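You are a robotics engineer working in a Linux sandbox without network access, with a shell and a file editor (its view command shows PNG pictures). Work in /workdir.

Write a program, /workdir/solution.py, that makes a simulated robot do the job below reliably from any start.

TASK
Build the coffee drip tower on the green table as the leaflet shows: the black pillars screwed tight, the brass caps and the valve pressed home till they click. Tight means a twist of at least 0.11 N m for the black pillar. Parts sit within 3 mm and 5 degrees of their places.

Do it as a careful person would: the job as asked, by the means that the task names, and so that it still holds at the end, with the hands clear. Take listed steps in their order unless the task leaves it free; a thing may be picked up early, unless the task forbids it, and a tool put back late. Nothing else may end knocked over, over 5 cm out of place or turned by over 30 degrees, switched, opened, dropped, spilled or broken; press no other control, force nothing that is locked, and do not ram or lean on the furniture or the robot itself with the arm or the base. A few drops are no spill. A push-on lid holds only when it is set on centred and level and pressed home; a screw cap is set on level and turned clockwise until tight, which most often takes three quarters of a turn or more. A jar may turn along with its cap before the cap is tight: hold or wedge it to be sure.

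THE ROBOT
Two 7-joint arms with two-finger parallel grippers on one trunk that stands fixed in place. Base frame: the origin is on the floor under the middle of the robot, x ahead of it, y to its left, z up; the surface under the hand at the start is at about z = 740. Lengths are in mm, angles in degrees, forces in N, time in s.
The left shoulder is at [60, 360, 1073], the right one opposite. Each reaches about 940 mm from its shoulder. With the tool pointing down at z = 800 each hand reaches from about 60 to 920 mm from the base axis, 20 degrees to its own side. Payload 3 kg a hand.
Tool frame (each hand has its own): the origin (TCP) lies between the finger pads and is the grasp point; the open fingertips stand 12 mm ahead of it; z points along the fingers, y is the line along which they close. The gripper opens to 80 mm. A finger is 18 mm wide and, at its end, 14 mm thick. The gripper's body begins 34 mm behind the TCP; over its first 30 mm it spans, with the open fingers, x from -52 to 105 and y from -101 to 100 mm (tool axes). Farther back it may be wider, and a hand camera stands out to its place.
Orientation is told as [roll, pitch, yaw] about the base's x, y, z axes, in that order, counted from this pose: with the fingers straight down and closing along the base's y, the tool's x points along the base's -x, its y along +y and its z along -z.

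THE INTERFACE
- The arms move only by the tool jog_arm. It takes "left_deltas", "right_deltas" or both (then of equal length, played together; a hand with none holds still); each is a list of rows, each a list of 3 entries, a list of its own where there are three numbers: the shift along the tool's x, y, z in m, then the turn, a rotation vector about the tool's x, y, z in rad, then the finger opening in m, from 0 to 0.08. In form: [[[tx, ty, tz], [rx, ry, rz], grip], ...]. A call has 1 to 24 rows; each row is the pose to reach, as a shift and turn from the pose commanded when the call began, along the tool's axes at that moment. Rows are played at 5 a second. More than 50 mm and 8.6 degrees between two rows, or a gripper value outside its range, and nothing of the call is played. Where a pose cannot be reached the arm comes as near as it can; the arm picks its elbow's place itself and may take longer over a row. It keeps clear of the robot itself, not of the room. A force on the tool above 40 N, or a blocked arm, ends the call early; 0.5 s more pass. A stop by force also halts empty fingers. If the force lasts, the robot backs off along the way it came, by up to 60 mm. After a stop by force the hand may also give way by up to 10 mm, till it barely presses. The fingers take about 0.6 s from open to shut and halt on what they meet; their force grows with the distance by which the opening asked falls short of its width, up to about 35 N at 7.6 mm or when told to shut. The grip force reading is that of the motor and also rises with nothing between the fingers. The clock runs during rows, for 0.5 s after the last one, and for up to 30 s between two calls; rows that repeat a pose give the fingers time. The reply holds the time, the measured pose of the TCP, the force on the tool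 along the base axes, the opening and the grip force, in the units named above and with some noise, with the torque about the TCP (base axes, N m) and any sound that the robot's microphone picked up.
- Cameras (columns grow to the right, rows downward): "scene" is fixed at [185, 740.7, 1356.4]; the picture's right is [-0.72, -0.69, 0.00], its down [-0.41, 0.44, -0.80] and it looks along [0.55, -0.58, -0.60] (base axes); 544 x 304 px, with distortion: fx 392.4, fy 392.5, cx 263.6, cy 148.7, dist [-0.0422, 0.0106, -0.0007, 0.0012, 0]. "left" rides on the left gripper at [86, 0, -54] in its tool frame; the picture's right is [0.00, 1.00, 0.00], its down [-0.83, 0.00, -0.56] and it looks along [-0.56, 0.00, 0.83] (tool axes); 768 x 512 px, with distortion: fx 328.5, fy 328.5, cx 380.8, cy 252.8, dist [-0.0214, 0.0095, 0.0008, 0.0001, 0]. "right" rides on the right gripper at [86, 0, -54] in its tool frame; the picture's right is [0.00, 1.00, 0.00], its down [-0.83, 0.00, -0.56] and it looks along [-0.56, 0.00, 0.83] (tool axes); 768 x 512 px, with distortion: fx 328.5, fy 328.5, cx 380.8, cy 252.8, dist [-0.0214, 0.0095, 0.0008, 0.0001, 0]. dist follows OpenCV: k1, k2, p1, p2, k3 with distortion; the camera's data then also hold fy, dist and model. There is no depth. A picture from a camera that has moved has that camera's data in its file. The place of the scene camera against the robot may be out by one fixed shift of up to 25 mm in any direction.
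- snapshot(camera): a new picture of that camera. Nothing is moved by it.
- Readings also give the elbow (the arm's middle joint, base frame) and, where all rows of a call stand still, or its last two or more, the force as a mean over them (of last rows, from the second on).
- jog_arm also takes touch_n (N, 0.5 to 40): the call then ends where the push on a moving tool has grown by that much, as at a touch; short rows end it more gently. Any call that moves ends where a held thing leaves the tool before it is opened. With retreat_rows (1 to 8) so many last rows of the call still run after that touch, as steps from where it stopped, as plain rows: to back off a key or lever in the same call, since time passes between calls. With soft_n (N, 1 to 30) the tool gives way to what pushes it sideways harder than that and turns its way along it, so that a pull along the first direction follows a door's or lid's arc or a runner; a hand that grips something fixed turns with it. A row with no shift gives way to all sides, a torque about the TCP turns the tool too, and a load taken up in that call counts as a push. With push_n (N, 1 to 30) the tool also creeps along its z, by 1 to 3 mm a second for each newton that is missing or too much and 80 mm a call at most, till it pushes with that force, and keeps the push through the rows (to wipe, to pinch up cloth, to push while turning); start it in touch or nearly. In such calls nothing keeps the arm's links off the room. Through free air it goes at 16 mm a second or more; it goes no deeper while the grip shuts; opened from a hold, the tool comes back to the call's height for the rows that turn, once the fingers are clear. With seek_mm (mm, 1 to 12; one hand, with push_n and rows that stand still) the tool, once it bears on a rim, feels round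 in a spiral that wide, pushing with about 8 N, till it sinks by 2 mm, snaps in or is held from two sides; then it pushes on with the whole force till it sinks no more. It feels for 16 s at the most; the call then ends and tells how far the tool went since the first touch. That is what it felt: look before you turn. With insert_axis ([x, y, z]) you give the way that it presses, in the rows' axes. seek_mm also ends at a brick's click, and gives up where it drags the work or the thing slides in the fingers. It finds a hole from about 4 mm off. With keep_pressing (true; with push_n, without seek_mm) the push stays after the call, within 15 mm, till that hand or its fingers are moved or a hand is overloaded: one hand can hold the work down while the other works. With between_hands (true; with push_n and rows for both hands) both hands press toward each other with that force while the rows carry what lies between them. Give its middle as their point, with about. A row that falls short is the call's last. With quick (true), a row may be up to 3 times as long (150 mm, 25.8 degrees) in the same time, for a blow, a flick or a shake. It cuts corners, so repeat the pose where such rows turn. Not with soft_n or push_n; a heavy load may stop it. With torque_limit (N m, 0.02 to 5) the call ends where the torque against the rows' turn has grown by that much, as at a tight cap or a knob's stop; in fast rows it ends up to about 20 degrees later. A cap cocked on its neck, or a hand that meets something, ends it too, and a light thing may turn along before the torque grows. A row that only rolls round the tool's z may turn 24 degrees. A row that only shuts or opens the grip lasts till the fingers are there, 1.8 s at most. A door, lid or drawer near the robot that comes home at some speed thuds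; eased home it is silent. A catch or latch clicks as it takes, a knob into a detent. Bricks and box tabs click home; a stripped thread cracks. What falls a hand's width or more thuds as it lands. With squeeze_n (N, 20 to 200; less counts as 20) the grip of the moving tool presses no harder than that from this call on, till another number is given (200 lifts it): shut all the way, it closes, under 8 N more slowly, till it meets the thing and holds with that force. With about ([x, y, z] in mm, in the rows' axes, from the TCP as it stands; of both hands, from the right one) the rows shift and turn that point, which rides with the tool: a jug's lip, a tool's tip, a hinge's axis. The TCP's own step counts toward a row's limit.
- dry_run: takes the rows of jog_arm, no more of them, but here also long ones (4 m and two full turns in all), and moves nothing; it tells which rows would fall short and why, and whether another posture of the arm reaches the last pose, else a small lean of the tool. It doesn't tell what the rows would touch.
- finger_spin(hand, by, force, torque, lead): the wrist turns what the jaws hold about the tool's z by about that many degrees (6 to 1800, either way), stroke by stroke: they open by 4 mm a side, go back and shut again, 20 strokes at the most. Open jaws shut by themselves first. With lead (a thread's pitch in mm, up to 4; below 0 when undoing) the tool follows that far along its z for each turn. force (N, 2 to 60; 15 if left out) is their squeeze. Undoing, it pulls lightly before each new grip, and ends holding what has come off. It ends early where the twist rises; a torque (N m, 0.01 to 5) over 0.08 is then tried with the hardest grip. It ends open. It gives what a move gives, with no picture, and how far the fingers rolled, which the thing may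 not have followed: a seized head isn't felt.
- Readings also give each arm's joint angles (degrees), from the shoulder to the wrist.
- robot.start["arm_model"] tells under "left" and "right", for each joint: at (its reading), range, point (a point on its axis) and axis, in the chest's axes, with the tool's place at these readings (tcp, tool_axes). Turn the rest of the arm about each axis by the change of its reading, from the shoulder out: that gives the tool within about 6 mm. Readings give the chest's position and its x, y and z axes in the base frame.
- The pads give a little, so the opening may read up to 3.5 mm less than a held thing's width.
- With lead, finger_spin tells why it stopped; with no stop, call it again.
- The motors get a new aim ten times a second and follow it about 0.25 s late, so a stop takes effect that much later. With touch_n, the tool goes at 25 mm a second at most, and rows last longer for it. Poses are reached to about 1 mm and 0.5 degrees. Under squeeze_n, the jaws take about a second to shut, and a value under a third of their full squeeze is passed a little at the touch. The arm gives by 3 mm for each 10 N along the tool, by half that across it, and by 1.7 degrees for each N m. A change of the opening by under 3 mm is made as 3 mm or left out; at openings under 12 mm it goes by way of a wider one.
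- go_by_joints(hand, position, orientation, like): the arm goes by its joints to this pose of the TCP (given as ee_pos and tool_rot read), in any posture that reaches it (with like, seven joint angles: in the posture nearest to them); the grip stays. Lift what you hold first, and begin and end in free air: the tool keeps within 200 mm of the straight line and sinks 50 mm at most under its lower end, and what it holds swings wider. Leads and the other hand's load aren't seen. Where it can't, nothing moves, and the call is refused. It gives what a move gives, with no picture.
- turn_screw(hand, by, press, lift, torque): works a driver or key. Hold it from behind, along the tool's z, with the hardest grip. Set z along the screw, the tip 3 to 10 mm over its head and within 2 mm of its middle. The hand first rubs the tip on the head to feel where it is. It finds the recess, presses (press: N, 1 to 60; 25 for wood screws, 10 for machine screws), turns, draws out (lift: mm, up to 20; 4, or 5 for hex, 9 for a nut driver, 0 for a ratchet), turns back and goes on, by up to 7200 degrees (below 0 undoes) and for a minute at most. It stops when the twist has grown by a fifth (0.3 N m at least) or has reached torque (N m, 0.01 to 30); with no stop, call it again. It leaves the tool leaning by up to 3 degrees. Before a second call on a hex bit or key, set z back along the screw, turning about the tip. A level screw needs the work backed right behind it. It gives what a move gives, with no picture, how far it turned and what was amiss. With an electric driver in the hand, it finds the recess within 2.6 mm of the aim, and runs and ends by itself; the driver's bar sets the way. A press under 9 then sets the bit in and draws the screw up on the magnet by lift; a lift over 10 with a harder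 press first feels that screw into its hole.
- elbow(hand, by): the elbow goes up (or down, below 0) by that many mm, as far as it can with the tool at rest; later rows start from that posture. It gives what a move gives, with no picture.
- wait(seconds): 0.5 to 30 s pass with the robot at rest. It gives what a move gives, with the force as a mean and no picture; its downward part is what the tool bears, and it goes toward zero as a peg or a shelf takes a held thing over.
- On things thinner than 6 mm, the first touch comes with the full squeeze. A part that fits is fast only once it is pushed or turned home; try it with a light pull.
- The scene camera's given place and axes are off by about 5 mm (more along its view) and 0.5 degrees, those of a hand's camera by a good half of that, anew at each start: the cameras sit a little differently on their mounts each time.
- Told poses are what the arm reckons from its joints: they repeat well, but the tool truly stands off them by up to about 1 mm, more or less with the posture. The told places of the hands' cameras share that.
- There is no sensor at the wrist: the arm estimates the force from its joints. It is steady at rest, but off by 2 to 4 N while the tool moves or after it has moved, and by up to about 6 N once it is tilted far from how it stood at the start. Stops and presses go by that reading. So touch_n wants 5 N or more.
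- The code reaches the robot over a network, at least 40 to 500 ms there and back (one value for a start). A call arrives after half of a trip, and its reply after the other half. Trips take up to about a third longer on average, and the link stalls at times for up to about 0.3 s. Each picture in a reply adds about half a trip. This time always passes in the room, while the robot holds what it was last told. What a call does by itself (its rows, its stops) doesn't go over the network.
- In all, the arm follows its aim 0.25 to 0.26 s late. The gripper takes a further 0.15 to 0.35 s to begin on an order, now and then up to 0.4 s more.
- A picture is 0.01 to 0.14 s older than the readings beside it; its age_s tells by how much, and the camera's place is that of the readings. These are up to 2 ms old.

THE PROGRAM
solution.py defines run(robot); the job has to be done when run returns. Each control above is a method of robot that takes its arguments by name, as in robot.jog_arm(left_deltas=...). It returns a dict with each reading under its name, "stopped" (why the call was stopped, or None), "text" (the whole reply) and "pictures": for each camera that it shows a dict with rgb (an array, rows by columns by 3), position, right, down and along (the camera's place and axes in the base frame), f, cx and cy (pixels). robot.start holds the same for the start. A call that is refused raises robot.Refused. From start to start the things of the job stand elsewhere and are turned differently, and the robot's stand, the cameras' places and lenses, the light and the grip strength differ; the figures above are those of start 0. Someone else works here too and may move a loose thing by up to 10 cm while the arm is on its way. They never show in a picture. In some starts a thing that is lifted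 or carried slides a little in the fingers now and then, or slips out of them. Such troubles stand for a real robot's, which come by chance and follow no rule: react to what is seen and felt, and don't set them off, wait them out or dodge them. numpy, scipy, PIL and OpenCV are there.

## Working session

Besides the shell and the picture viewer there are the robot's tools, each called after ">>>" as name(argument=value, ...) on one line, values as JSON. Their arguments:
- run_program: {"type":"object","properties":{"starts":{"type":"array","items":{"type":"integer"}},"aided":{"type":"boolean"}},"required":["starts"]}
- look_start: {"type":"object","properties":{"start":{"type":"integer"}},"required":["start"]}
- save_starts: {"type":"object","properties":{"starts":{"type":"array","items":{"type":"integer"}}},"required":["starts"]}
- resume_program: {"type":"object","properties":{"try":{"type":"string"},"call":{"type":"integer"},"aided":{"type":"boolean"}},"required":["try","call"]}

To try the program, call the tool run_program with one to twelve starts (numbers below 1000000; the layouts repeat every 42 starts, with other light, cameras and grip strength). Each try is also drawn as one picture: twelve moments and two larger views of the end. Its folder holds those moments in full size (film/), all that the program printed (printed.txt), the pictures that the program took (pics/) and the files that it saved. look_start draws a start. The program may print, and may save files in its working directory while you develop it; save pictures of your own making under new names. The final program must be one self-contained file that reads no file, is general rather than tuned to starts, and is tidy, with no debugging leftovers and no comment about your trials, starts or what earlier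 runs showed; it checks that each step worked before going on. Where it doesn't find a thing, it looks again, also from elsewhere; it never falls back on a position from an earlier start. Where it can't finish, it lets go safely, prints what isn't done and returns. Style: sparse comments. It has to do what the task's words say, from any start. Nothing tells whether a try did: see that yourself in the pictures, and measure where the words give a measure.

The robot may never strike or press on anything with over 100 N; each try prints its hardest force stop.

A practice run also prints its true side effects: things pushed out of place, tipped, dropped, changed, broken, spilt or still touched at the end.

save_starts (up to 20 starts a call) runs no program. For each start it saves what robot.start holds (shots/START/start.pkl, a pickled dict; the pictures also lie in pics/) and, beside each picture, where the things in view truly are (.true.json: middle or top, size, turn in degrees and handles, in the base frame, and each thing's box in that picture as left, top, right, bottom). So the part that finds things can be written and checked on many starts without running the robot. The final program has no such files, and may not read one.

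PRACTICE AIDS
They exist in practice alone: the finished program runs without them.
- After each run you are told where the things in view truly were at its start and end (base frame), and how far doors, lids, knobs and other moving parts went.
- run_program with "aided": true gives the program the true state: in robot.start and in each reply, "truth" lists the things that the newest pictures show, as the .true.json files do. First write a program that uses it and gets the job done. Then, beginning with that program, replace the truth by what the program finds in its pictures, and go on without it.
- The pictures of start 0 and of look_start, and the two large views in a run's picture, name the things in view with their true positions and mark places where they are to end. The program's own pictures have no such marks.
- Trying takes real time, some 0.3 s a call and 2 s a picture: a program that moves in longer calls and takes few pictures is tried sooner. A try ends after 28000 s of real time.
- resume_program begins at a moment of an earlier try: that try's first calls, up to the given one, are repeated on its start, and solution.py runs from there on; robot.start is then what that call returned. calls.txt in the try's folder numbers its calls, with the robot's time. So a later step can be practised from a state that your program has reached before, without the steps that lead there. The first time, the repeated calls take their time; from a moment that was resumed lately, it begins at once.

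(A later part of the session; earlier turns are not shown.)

```bash
cd /workdir && grep -v checkpoint runs/024_start35/log.txt | grep -B4 -A3 -E "TROUBLE" | cut -c1-200; for s in 14 30; do grep -B2 "TROUBLE no clear" runs/024_start$s/log.txt | head -3| cut -c1-250; done
```

```text
    [finger_spin right 529s] fingers rolled: 1.0 | strokes: 2 | stopped: the twist at the wrist rose to the torque asked for z 858.5 F [-0.1 -0.5 -2. ] gap 29.8
  seat 0.87 [ 0.1 -0. ] base [627.4  12.6] -5.4 T[595.0, -35.0, 825.0] tilt 0 d014
PLAN carafe left cost 8.3 pick [492.  361.9 774.1] -105/6 put -65/6 0.4s
  likeness 0.00 [491.5 352.8 774.1] T[440.0, 352.0, 774.0] tilt 0 d015
!! TROUBLE the carafe is not where it was
  stock 3 True [('carafe', [440.0, 352.0, 774.0], 0.63)]
PLAN carafe right cost 7.7 pick [439.6 352.4 774.1] 60/6 put 55/6 0.5s
  likeness 0.79 [439.2 352.8 774.1] T[440.0, 352.0, 774.0] tilt 0 d016
--
  likeness 0.81 [399.6 -78.  748. ] T[400.0, -78.0, 748.0] tilt 100 d062
  took: moved [-0.1 -0.4  0. ] gap 14.3 hold [0.2 0.  1. ] [0. 0. 0.]
  hold [-0.3 -0.2  0.7] [ 0.1 -1.  -0.2] score 0.80 gap 14.3 [ 601.1   65.1 1018.2] tilt 1.0 T[602.0, 65.0, 1018.0] tilt 1 d063
  tower [627.9  12.4] -5.5 guides [-1.8 -1.8] 13.8 score 0.52 0.65 d064
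!! TROUBLE the brass cap has tipped in the fingers
    [jog_arm left 1000s] touch z 756.8 F [-0.5 -1.7  3.1] gap 14.5
PLAN brass cap left cost 10.8 pick [400.  -77.6 748. ] -57/-34 put -141/67 0.3s
  likeness 0.81 [399.5 -77.7 748. ] T[400.0, -78.0, 748.0] tilt 100 d065
  took: moved [-0.6 -0.1  0. ] gap 14.6 hold [-0.1  0.  -0.1] [0. 0. 0.]
  hold [ 0.  -0.2  0.2] [ 0.  -0.6  0. ] score 0.78 gap 14.6 [ 603.4   65.  1018. ] tilt 0.6 T[603.0, 65.0, 1018.0] tilt 1 d066
  tower [627.9  12.4] -5.5 guides [-3.4 -3.5] 14.6 score 0.44 0.48 d067
!! TROUBLE the brass cap has tipped in the fingers
    [jog_arm left 1034s] touch z 756.0 F [-1.   0.5  3.2] gap 14.5
PLAN brass cap left cost 10.8 pick [399.5 -77.7 748. ] -56/-34 put -141/67 0.4s
  likeness 0.81 [398.6 -78.6 748. ] T[399.0, -79.0, 748.0] tilt 100 d068
  took: moved [-0.2 -0.2  0. ] gap 19.8 hold [-0.1  0.  -0.5] [0. 0. 0.]
  travel failed no clear way for the right arm [ 798.1 -151.3  907.8] [ 716.8  170.4 1019.9] [ 9.9 -0.2 27.2] [-5.7, 45.9, 25.0, 83.8, -4.1, 40.1, -46.9] model [700.  55.   3. -10.] [ 291.  -170.1 1204.3] [341.0, -353.2, 1238.9]
!! TROUBLE no clear way for the right arm
  took: moved [ 0.9 -0.4  0. ] gap 18.5 hold [ 0.1  0.  -0.4] [0. 0. 0.]
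  travel failed no clear way for the right arm [ 681.2 -200.9  908.1] [660.  118.  905.6] [ -0.1  -0.1 -68. ] [25.5, 27.4, -12.1, 106.1, 7.6, 47.3, 70.1] model [680.  64.   0. -31.] [ 293.  -174.4 1207. ] [264.0, -282.1, 1316.0]
!! TROUBLE no clear way for the right arm
```

```bash
cd /workdir && wc -l src/*.py exp/*.py && cat mk.sh
```

```text
   98 src/10_head.py
  286 src/20_vision.py
  116 src/25_parts.py
  257 src/27_finding.py
  101 src/28_reach.py
   81 src/30_arm.py
  113 src/40_plan.py
  219 src/45_bench.py
  279 src/50_job.py
   17 exp/e1.py
   20 exp/e2.py
   25 exp/e3.py
    9 exp/e4.py
    6 exp/e5.py
    5 exp/e6.py
   10 exp/e7.py
   55 exp/hooks.py
   11 exp/known0.py
    1 exp/state.py
   44 exp/util.py
 1753 total
#!/bin/bash
# mk.sh [experiment.py]: build solution.py
cd /workdir; cat src/*.py "$@" > solution.py; python3 -m py_compile solution.py
```

```bash
cd /workdir && cat src/10_head.py src/20_vision.py src/25_parts.py
```

```text
"""Builds the coffee drip tower. Lengths are in mm and angles in degrees, base frame, unless said otherwise."""
import collections
import contextlib
import copy
import itertools
import math

import cv2
import numpy as np
from scipy.optimize import least_squares
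from scipy.spatial.transform import Rotation

HANDS = ("left", "right")
SIDE = {"left": 1, "right": -1}
TABLE = 740.0
X, Y, Z = np.eye(3)
DOWN = np.diag([-1.0, 1.0, -1.0])
LENS = np.array([86.2, 0.0, -54.1])
GAZE = np.array([-0.562, 0.0, 0.827])
MOUNT = np.array([Y, np.cross(GAZE, Y), GAZE]).T


class Trouble(Exception):
    """A step did not work."""


def unit(v):
    v = np.asarray(v, float)
    return v / np.maximum(np.linalg.norm(v, axis=-1, keepdims=True), 1e-9)


def dist(a, b):
    return float(np.linalg.norm(np.asarray(a, float) - b))


def turn(vector):
    return Rotation.from_rotvec(vector, degrees=True).as_matrix()


def turn_of(matrix):
    return Rotation.from_matrix(matrix).as_rotvec(degrees=True)


def heading(angle):
    return np.array([math.cos(math.radians(angle)), math.sin(math.radians(angle)), 0.0])


def bearing(v):
    return math.degrees(math.atan2(v[1], v[0]))


def wrap(angle, period=360.0):
    return (angle + period / 2) % period - period / 2


def angle_between(a, b):
    return math.degrees(math.acos(float(np.clip(unit(a) @ unit(b), -1, 1))))


def tool(yaw, lean=0.0):
    """Fingers down, camera looking toward yaw; a lean swings the fingertips that way."""
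    return turn(Z * yaw) @ turn(Y * -lean) @ DOWN


class Pose:
    def __init__(self, p, R=None):
        self.p = np.array(p, float)
        self.R = np.eye(3) if R is None else np.array(R, float)

    def __matmul__(self, other):
        return Pose(self.p + self.R @ other.p, self.R @ other.R)

    def __call__(self, points):
        return np.asarray(points, float) @ self.R.T + self.p

    def inv(self):
        return Pose(-self.R.T @ self.p, self.R.T)

    def shifted(self, by):
        return Pose(self.p + by, self.R)

    @property
    def axis(self):
        return self.R[:, 2]

    @property
    def yaw(self):
        return bearing(self.R[:, 0])


def upright(p, yaw=0.0):
    return Pose(p, turn(Z * yaw))


def twist(a, b):
    return math.degrees(math.acos(min(max((np.sum(a.R * b.R) - 1) / 2, -1), 1)))


# ---------------------------------------------------------------- pictures

class View:
    """A hand camera's picture; fix is the camera's true pose in the frame of its told pose."""

    def __init__(self, picture, gap, fix):
        self.rgb = np.ascontiguousarray(picture["rgb"], np.uint8)
        u, _, vt = np.linalg.svd(np.array([picture[k] for k in ("right", "down", "along")], float).T)
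        self.told = Pose(picture["position"], u @ vt)
        self.K = np.array([[picture["f"], 0, picture["cx"]], [0, picture.get("fy", picture["f"]), picture["cy"]], [0, 0, 1]])
        self.lens = np.array(picture.get("dist", np.zeros(5)), float)
        self.tool = self.told @ Pose(LENS, MOUNT).inv()
        self.gap = gap
        self.correct(fix)
        self._clear = self._tensor = self._colours = None

    def correct(self, fix):
        self.cam = self.told @ fix

    def forget_fingers(self):
        self._clear = None

    def shrunk(self, by):
        """The same view with fewer pixels, in which edges are found from farther off."""
        small = copy.copy(self)
        size = (self.rgb.shape[1] // by, self.rgb.shape[0] // by)
        small.rgb = cv2.resize(self.rgb[:size[1] * by, :size[0] * by], size, interpolation=cv2.INTER_AREA)
        small.K = np.array([[1, 0, (1 - by) / 2], [0, 1, (1 - by) / 2], [0, 0, by]]) @ self.K / by
        small._clear = np.pad(self.clear[by::by, by::by][:size[1] - 2, :size[0] - 2], 1)
        small._tensor = small._colours = None
        return small

    def project(self, points):
        q = (np.asarray(points, float) - self.cam.p) @ self.cam.R
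        depth = np.maximum(q[..., 2], 1.0)
        x, y = np.clip(q[..., 0] / depth, -3, 3), np.clip(q[..., 1] / depth, -3, 3)
        k1, k2, p1, p2, k3 = self.lens
        r = x * x + y * y
        radial = 1 + r * (k1 + r * (k2 + r * k3))
        u = self.K[0, 0] * (x * radial + 2 * p1 * x * y + p2 * (r + 2 * x * x)) + self.K[0, 2]
        v = self.K[1, 1] * (y * radial + p1 * (r + 2 * y * y) + 2 * p2 * x * y) + self.K[1, 2]
        return np.where(q[..., 2:] > 1, np.stack([u, v], -1), -1e3)

    def rays(self, pixels):
        flat = cv2.undistortPoints(np.asarray(pixels, float).reshape(-1, 1, 2), self.K, self.lens)[:, 0]
        return unit(np.c_[flat, np.ones(len(flat))]) @ self.cam.R.T

    def on_plane(self, pixels, z):
        rays = self.rays(pixels)
        return self.cam.p + rays * ((z - self.cam.p[2]) / np.minimum(rays[:, 2:], -1e-3))

    @property
    def clear(self):
        """1 where the hand's own fingers do not hide the scene."""
        if self._clear is None:
            mask = np.ones(self.rgb.shape[:2], np.uint8)
            for side in (-1, 1):
                for near, far in zip(FINGER, FINGER[1:]):
                    corners = [(x * w, side * (self.gap / 2 + y), z) for z, w, *ys in (near, far) for y in ys for x in (-1, 1)]
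                    cv2.fillConvexPoly(mask, cv2.convexHull(self.project(self.tool(corners)).astype(np.int32)), 0)
            mask[int(self.project(self.tool([17, 0, -34]))[1]):] = 0
            self._clear = cv2.erode(mask, np.ones((9, 9), np.uint8), borderValue=0)
        return self._clear

    def pick(self, image, pixels):
        h, w = image.shape[:2]
        cols, rows = np.rint(pixels[..., 0]).astype(int), np.rint(pixels[..., 1]).astype(int)
        return image[np.clip(rows, 0, h - 1), np.clip(cols, 0, w - 1)]

    def sees(self, pixels):
        return self.pick(self.clear, pixels) > 0

    def colour(self, pixels):
        """Logarithms of red over green, blue over green and brightness, each as against the table's."""
        if self._colours is None:
            r, g, b = cv2.split(np.log(cv2.GaussianBlur(self.rgb.astype(np.float32), (0, 0), 0.9) + 8))
            image = np.dstack([r - g, b - g, (r + g + b) / 3])
            green = image[(r - g < -0.04) & (b - g < -0.03) & (self.clear > 0)]
            self._colours = image - (np.median(green, 0) if len(green) > 3000 else (-0.16, -0.18, 5.0))
        return self.pick(self._colours, pixels)

    def edge(self, pixels, normals):
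        """Strength, 0 to 1, of colour edges that run across these normals; pixels is (n, m, 2), normals (n, 2)."""
        if self._tensor is None:
            image = np.log(cv2.GaussianBlur(self.rgb.astype(np.float32), (0, 0), 0.8) + 30)
            grey = image.mean(2, keepdims=True)
            image = np.concatenate([grey, 1.2 * (image - grey)], 2)
            gx, gy = (cv2.Scharr(image, -1, a, 1 - a) / 32 for a in (1, 0))
            self._tensor = np.dstack([(gx * gx).sum(2), (gx * gy).sum(2), (gy * gy).sum(2)])
        maps = pixels.astype(np.float32)
        t = cv2.remap(self._tensor, maps[..., 0], maps[..., 1], cv2.INTER_CUBIC)
        nx, ny = normals[:, :1], normals[:, 1:]
        across = np.maximum(t[..., 0] * nx * nx + 2 * t[..., 1] * nx * ny + t[..., 2] * ny * ny, 0)
        along = np.maximum(t[..., 0] + t[..., 2] - across, 0)
        strength = np.maximum(np.sqrt(across) - 0.8 * np.sqrt(along), 0)
        return strength / (strength + 0.025)


# z, half width, and inner and outer face beyond the half gap
FINGER = ((12.5, 9, 0, 14), (-5, 9.5, 0, 14), (-6, 9.5, 7, 15), (-22, 10.5, 12, 26), (-35, 11, 10, 26))


# ---------------------------------------------------------------- outlines of the parts

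class Outline:
    """Sharp edges, plus the flanks of round pieces, whose outline depends on the eye."""

    def __init__(self):
        self.points, self.tangents, self.facing, self.averted = (np.zeros((0, 3)) for _ in range(4))
        self.flanks = np.zeros((0, 5))
        self.domes = []

    @property
    def middle(self):
        return max([self.points[:, 2].max()] + [centre[2] + r for r, centre in self.domes]) / 2

    def _add(self, points, tangents, facing, averted=0.0):
        """The points show where the face with normal facing is in view and the one with normal averted is not."""
        self.points = np.vstack([self.points, points])
        self.tangents = np.vstack([self.tangents, np.broadcast_to(tangents, points.shape)])
        self.facing = np.vstack([self.facing, np.broadcast_to(facing, points.shape)])
        self.averted = np.vstack([self.averted, np.broadcast_to(averted, points.shape)])
        return self

    def circle(self, r, z, side=0, up=0, at=(0, 0), arc=(0, 360), far=False):
        """side and up give the normal of the face that has to be in view: outward (or inward, below 0) and along z."""
        count = max(4, int(math.radians(arc[1] - arc[0]) * r ** 0.6 * 1.3))
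        a = np.radians(arc[0] + (np.arange(count) + 0.5) / count * (arc[1] - arc[0]))
        out = np.stack([np.cos(a), np.sin(a), 0 * a], 1)
        return self._add(out * r + [*at, z], np.cross(Z, out), out * side + Z * up, out * far)

    def line(self, a, b, facing=0.0, step=4, averted=0.0):
        count = max(2, int(dist(a, b) / step))
        return self._add(np.linspace(a, b, 2 * count + 1)[1::2], unit(np.subtract(b, a)), facing, averted)

    def crease(self, a, b, face, other):
        """An edge between two faces that counts only as a part of the silhouette."""
        return self.line(a, b, face, averted=other).line(a, b, other, averted=face)

    def dome(self, r, z):
        self.domes.append((r, Z * z))
        return self

    def flank(self, r, z0, z1, r1=None, at=(0, 0), step=3):
        r1 = r if r1 is None else r1
        share = np.linspace(0, 1, 2 * max(2, int((z1 - z0) / step)) + 1)[1::2]
        rows = [(*at, z0 + (z1 - z0) * s, r + (r1 - r) * s, (r1 - r) / (z1 - z0)) for s in share]
        self.flanks = np.vstack([self.flanks, rows])
        return self

    def join(self, other, pose):
        self._add(pose(other.points), *(v @ pose.R.T for v in (other.tangents, other.facing, other.averted)))
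        self.domes += [(r, pose(centre)) for r, centre in other.domes]
        self.flanks = np.vstack([self.flanks, np.c_[pose(other.flanks[:, :3]), other.flanks[:, 3:]]])
        return self

    def seen_from(self, eye):
        sight = unit(eye - self.points)
        shown = ((np.sum(self.facing * sight, 1) > 0.02) | ~self.facing.any(1)) & (np.sum(self.averted * sight, 1) <= 0.02)
        points, tangents = [self.points[shown]], [self.tangents[shown]]
        for r, centre in self.domes:
            to_eye = unit(eye - centre)
            across = unit(np.cross(to_eye, Z + 1e-6 * X))
            a = np.linspace(0, 2 * math.pi, 36, endpoint=False)[:, None]
            out = np.cos(a) * across + np.sin(a) * np.cross(to_eye, across)
            out = out[out[:, 2] > 0]
            points.append(centre + r * out)
            tangents.append(np.cross(to_eye, out))
        to_eye = eye - self.flanks[:, :3]
        reach = (self.flanks[:, 3] + self.flanks[:, 4] * to_eye[:, 2]) / np.maximum(np.hypot(*to_eye[:, :2].T), 1e-6)
        flanks, to_eye, reach = (a[abs(reach) < 0.95] for a in (self.flanks, to_eye, reach))
        for side in (-1, 1):
            a = np.arctan2(to_eye[:, 1], to_eye[:, 0]) + side * np.arccos(reach)
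            out = np.stack([np.cos(a), np.sin(a), 0 * a], 1)
            points.append(flanks[:, :3] + out * flanks[:, 3:4])
            tangents.append(unit(Z + out * flanks[:, 4:]))
        return np.vstack(points), np.vstack(tangents)


class Screen:
    """Tells which points lie behind solid pieces, given as pairs of a kind and its pose."""

    def __init__(self, things):
        self.things = [(kind.solids, pose.inv()) for kind, pose in things]

    def __call__(self, eye, points):
        hidden = np.zeros(len(points), bool)
        for solids, back in self.things:
            start = back(points)[:, None]
            run = back(eye) - start
            flat = start[..., :2] - solids[:, :2]
            a, b = (run[..., :2] ** 2).sum(-1) + 1e-9, (flat * run[..., :2]).sum(-1)
            root = np.sqrt(np.maximum(b * b - a * ((flat ** 2).sum(-1) - (solids[:, 2] - 0.9) ** 2), 0))
            rise = np.where(abs(run[..., 2]) < 1e-6, 1e-6, run[..., 2])
            low, high = (solids[:, 3] + 0.5 - start[..., 2]) / rise, (solids[:, 4] - 0.7 - start[..., 2]) / rise
            enter = np.maximum(np.maximum((-b - root) / a, np.minimum(low, high)), 0)
            leave = np.minimum(np.minimum((-b + root) / a, np.maximum(low, high)), 1)
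            hidden |= (leave > enter).any(1)
        return hidden


def trace(view, outline, pose, hidden=None):
    """The outline's points in view: in the part's frame, as pixels, and the outline's normals there."""
    points, tangents = outline.seen_from(pose.inv()(view.cam.p))
    pixels = view.project(pose(points))
    run = view.project(pose(points + 0.5 * tangents)) - pixels
    keep = view.sees(pixels) & (np.linalg.norm(run, axis=1) > 0.03)
    if hidden is not None:
        keep &= ~hidden(view.cam.p, pose(points))
    return points[keep], pixels[keep], unit(run[keep][:, ::-1] * [1, -1])


def match(views, outline, pose, shifts=np.zeros((1, 3)), hidden=None):
    """Mean edge strength along the outline, for each shift of the part."""
    total, count = np.zeros(len(shifts)), 0
    for view in views:
        points, _, normals = trace(view, outline, pose, hidden)
        if len(points):
            pixels = view.project(pose(points)[:, None] + shifts)
            total += (view.edge(pixels, normals) * view.sees(pixels)).sum(0)
            count += len(points)
    return total / max(count, 16)


def edge_targets(view, outline, pose, width, hidden=None):
    """For each outline point, the nearest strong edge along its normal, and a weight."""
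    points, pixels, normals = trace(view, outline, pose, hidden)
    if not len(points):
        return points, normals, np.zeros(0), np.zeros(0)
    steps = np.arange(-width - 0.5, width + 0.51, 0.25)
    strength = view.edge(pixels[:, None] + normals[:, None] * steps[:, None], normals)
    inner = strength[:, 1:-1]
    peaks = inner * ((inner >= strength[:, :-2]) & (inner > strength[:, 2:])) * np.exp(-0.5 * (steps[1:-1] / (1.2 * width)) ** 2)
    best = peaks.argmax(1) + 1
    near = np.clip(best[:, None] + np.arange(-3, 4), 0, len(steps) - 1)
    raw = np.take_along_axis(strength / (1.0001 - strength), near, 1)
    raw = np.maximum(raw - 0.7 * raw[:, 3:4], 0) + 1e-9
    offset = (raw * steps[near]).sum(1) / raw.sum(1)
    weight = np.clip((peaks.max(1) - 0.15) / 0.4, 0, 1)
    return points, normals, np.sum(pixels * normals, 1) + offset, weight


def settle(misfit, x, weight, spread, scale):
    """Robust least squares with a weak pull of each unknown toward zero."""
    x, pull = np.array(x, float), np.diag(1 / np.asarray(spread, float) ** 2)
    for _ in range(4):
        r = misfit(x)
        J = np.stack([(misfit(x + 0.01 * e) - r) / 0.01 for e in np.eye(len(x))], 1)
        w = weight / (1 + (r / scale) ** 2)
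        x = x - np.linalg.solve(J.T @ (J * w[:, None]) + pull, J.T @ (w * r) + pull @ x)
    return x


def refine(views, outline, placed, spread, hidden=None, widths=(3, 2, 1.5, 1.5)):
    """Fits the pose placed(x), from x = 0, to the edges in the views."""
    x = np.zeros(len(spread))
    for width in widths:
        data = [(view, *edge_targets(view, outline, placed(x), width, hidden)) for view in views]

        def misfit(y):
            pose = placed(y)
            return np.concatenate([np.sum(v.project(pose(p)) * n, 1) - goal for v, p, n, goal, _ in data])

        x = settle(misfit, x, np.concatenate([d[4] for d in data]), spread, 0.35 * width)
    return placed(x)


def grid(reach, step, a=X, b=Y):
    ticks = np.arange(-int(reach / step), int(reach / step) + 1) * step
    return (ticks[:, None, None] * a + ticks[None, :, None] * b).reshape(-1, 3)


def swivelled(pose, pivot, yaw):
    return upright(pivot, yaw) @ pose.shifted(-pivot)


def locate(views, outline, guess, reach, yaws=(0,), step=1.0, hidden=None):
    """Finds a part that rests like guess within reach of it; gives its pose and how well it matches."""
    shifts, middle = grid(reach, step), guess(Z * outline.middle)
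    scores = np.array([match(views, outline, swivelled(guess, middle, yaw), shifts, hidden) for yaw in yaws])
    i, j = np.unravel_index(scores.argmax(), scores.shape)
    pose = refine(views, outline, lambda x: swivelled(guess, middle, yaws[i] + x[2]).shifted(shifts[j] + [x[0], x[1], 0]),
                  (5, 5, 10 if len(yaws) > 1 else 1e-3), hidden)
    return pose, float(match(views, outline, pose, hidden=hidden)[0])


def ring_outline():
    lobe = Outline().circle(4.6, 10, at=(58, 0)).circle(13.2, 10, at=(58, 0), arc=(-80, 80)).circle(40.8, 10, arc=(26, 94))
    for side in (-1, 1):
        lobe.line([39, side * 16.2, 10], [58, side * 13.4, 10])
    ring = Outline().circle(23.5, 10)
    for k in range(3):
        ring.join(lobe, upright([0, 0, 0], 120 * k))
    return ring


def base_outline():
    base = Outline().circle(77.5, 21.4, side=-1).circle(34.6, 28.2).circle(38.1, 28.2)
    for x, y in POSTS:
        base.flank(3, 24, 33, at=(x, y)).circle(3, 34, side=-1, at=(x, y))
    return base


def pin_outline(top):
    return Outline().flank(3.8, 101, top - 3, step=1.5).circle(3.2, top - 0.8, side=-1).circle(3.8, 100, side=1)


def black_outline():
    pillar = pin_outline(124)
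    for k in range(6):
        a, b, face = heading(60 * k - 30) * 10.9, heading(60 * k + 30) * 10.9, heading(60 * k)
        pillar.line(a + Z * 100, b + Z * 100, -face, 2).line(a, b, face, 2)
        pillar.crease(a, a + Z * 100, heading(60 * k - 60), face)
    return pillar


def cap_outline():
    cap = Outline().flank(8, 0.5, 12.5, step=1).dome(8, 12.3)
    return cap.circle(8, 0, side=1).circle(8, 0, up=-1, far=True).circle(4.2, 0, up=-1)


class Kind:
    """solids are (x, y, radius, from z, to z); the fingers close on width with their tips at height tip.
    They come with an opening that is wider by slack, and go with one that is wider by leave."""

    def __init__(self, name, outline, solids, width=0, tip=0, period=0, slack=16, leave=8):
        self.name, self.outline, self.width, self.tip, self.period = name, outline, width, tip, period
        self.slack, self.leave = slack, leave
        self.solids = np.array([s if len(s) == 5 else (0, 0, *s) for s in solids], float)
        self.radius = float((np.hypot(*self.solids[:, :2].T) + self.solids[:, 2]).max())
        self.height = float(self.solids[:, 4].max())
        self.skin = np.vstack([cylinder_skin(*s) for s in self.solids])


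def cylinder_skin(x, y, r, z0, z1):
    levels = [(r, z) for z in np.linspace(z0, z1, 2 + int((z1 - z0) / 14))] + [(s, z1) for s in np.arange(r - 12, 0, -12)]
    return np.array([heading(a) * s + [x, y, z] for s, z in levels for a in np.linspace(0, 360, 6 + int(s * 0.6), endpoint=False)])


POSTS = np.array([heading(120 * k)[:2] * 58 for k in range(3)])
BASE = Kind("base", base_outline(), [(78, 0, 21.4), (38, 21, 23)] + [(x, y, 3, 23, 34) for x, y in POSTS], period=120)
BLACK = Kind("black pillar", black_outline(), [(10.2, 0, 100), (3.8, 100, 124)], 19, 85, 60)
BEECH = Kind("beech pillar", pin_outline(119).flank(10.4, 1, 99).circle(10.4, 100).circle(10.4, 0, side=1),
             [(10.4, 0, 100), (3.8, 100, 119)], 21, 84)
RING = Kind("walnut ring", ring_outline(),
            [(40.8, 0, 10)] + [(x * s, y * s, r, 0, 10) for x, y in POSTS for s, r in ((1, 13.2), (0.75, 15))], 19.3, 1.5, 120)
CARAFE = Kind("carafe", Outline().circle(23.8, 68.2).circle(21, 68.2).circle(24, 48.2, side=1).circle(24, 61.8, side=1)
              .flank(32.3, 3, 13).flank(32.3, 16, 44, 25).circle(31.7, 3, side=1).flank(24, 49, 66),
              [(32, 0, 16), (28, 16, 32), (24, 32, 68)], 48, 57)
GLASS = Kind("grounds glass", Outline().circle(27.9, 68.2).circle(24.9, 68.2).circle(27.9, 56, side=1).circle(27.9, 66, side=1)
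             .circle(27.9, 56, side=-1).flank(27.9, 23, 66), [(22, 0, 12), (28, 12, 68)], 56, 52)
TANK = Kind("drip tank", Outline().circle(27.9, 78.1).circle(25, 78.1).flank(27.9, 23, 76).circle(27.9, 34, side=1)
            .circle(27.9, 64, side=1), [(22, 0, 12), (28, 12, 78)], 56, 62)
FILTER = Kind("stem filter", Outline().circle(17.6, 3.2, side=-1).circle(17.6, 0, side=1).flank(6.2, 40, 51, step=1.5)
              .circle(6.1, 52, side=-1).circle(6.2, 39, side=1).flank(1.9, 12, 36), [(18, 0, 3), (2, 3, 39), (6.2, 39, 53)], 12.4, 46, leave=3)
SPREADER = Kind("drip spreader", Outline().circle(28, 16.5).circle(25.7, 16.5).flank(28, 7, 15).circle(28, 6.9, side=1),
                [(23, 0, 7), (28, 7, 16.5)], 56, 8.5)
COVER = Kind("tank cover", Outline().circle(27.7, 16.7, side=-1).circle(7.2, 17.2).flank(27.9, 8, 15).circle(27.8, 7.2, side=1),
             [(23, 0, 7), (28, 7, 17)], 56, 8.5)
VALVE = Kind("drip valve", Outline().flank(5.8, 93, 111, step=1.5).circle(5.8, 92, side=1).circle(4.3, 114.4, side=-1)
             .flank(2.1, 20, 90).circle(9, 14), [(7, 0, 10), (9, 10, 14), (2.1, 14, 92), (5.8, 92, 115)], 11.6, 96)
CAP = Kind("brass cap", cap_outline(), [(8, 0, 15), (5.5, 15, 20)], 16, slack=10)


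RACK_MIDDLE, RACK_SIZE = np.array([2.0, -22.0]), np.array([184.0, 204.0])


def rack_outline():
    """The rack's top, about the middle one of the black pillars."""
    corners = [np.append(RACK_MIDDLE + RACK_SIZE / 2 * signs, 12) for signs in ((1, 1), (-1, 1), (-1, -1), (1, -1))]
    rack = Outline()
    for a, b in zip(corners, corners[1:] + corners[:1]):
        rack.line(a, b, np.cross(Z, unit(b - a)))
    return rack


def rack_skin():
    top = [(*(RACK_MIDDLE + RACK_SIZE * share), 12) for share in itertools.product(np.linspace(-0.45, 0.45, 13), repeat=2)]
    pins = [(x, y, z) for x in (-65, 0, 70) for y in (-55, 0, 55) for z in (19, 26)]
    return np.vstack([rack_outline().points, top, pins, cylinder_skin(-35, -105, 12, 12, 26)])


class Part:
    def __init__(self, kind, pose, floor=TABLE):
        self.kind, self.pose, self.floor = kind, pose, floor
        self.ease = None

    @property
    def lying(self):
        return self.pose.axis[2] < 0.7

    @property
    def middle(self):
        return self.pose(Z * self.kind.outline.middle)

    @property
    def at_origin(self):
        """Its pose if it rested as it does now, with its middle over the origin."""
        return self.pose.shifted(-Z * self.floor - self.middle * [1, 1, 0])
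```

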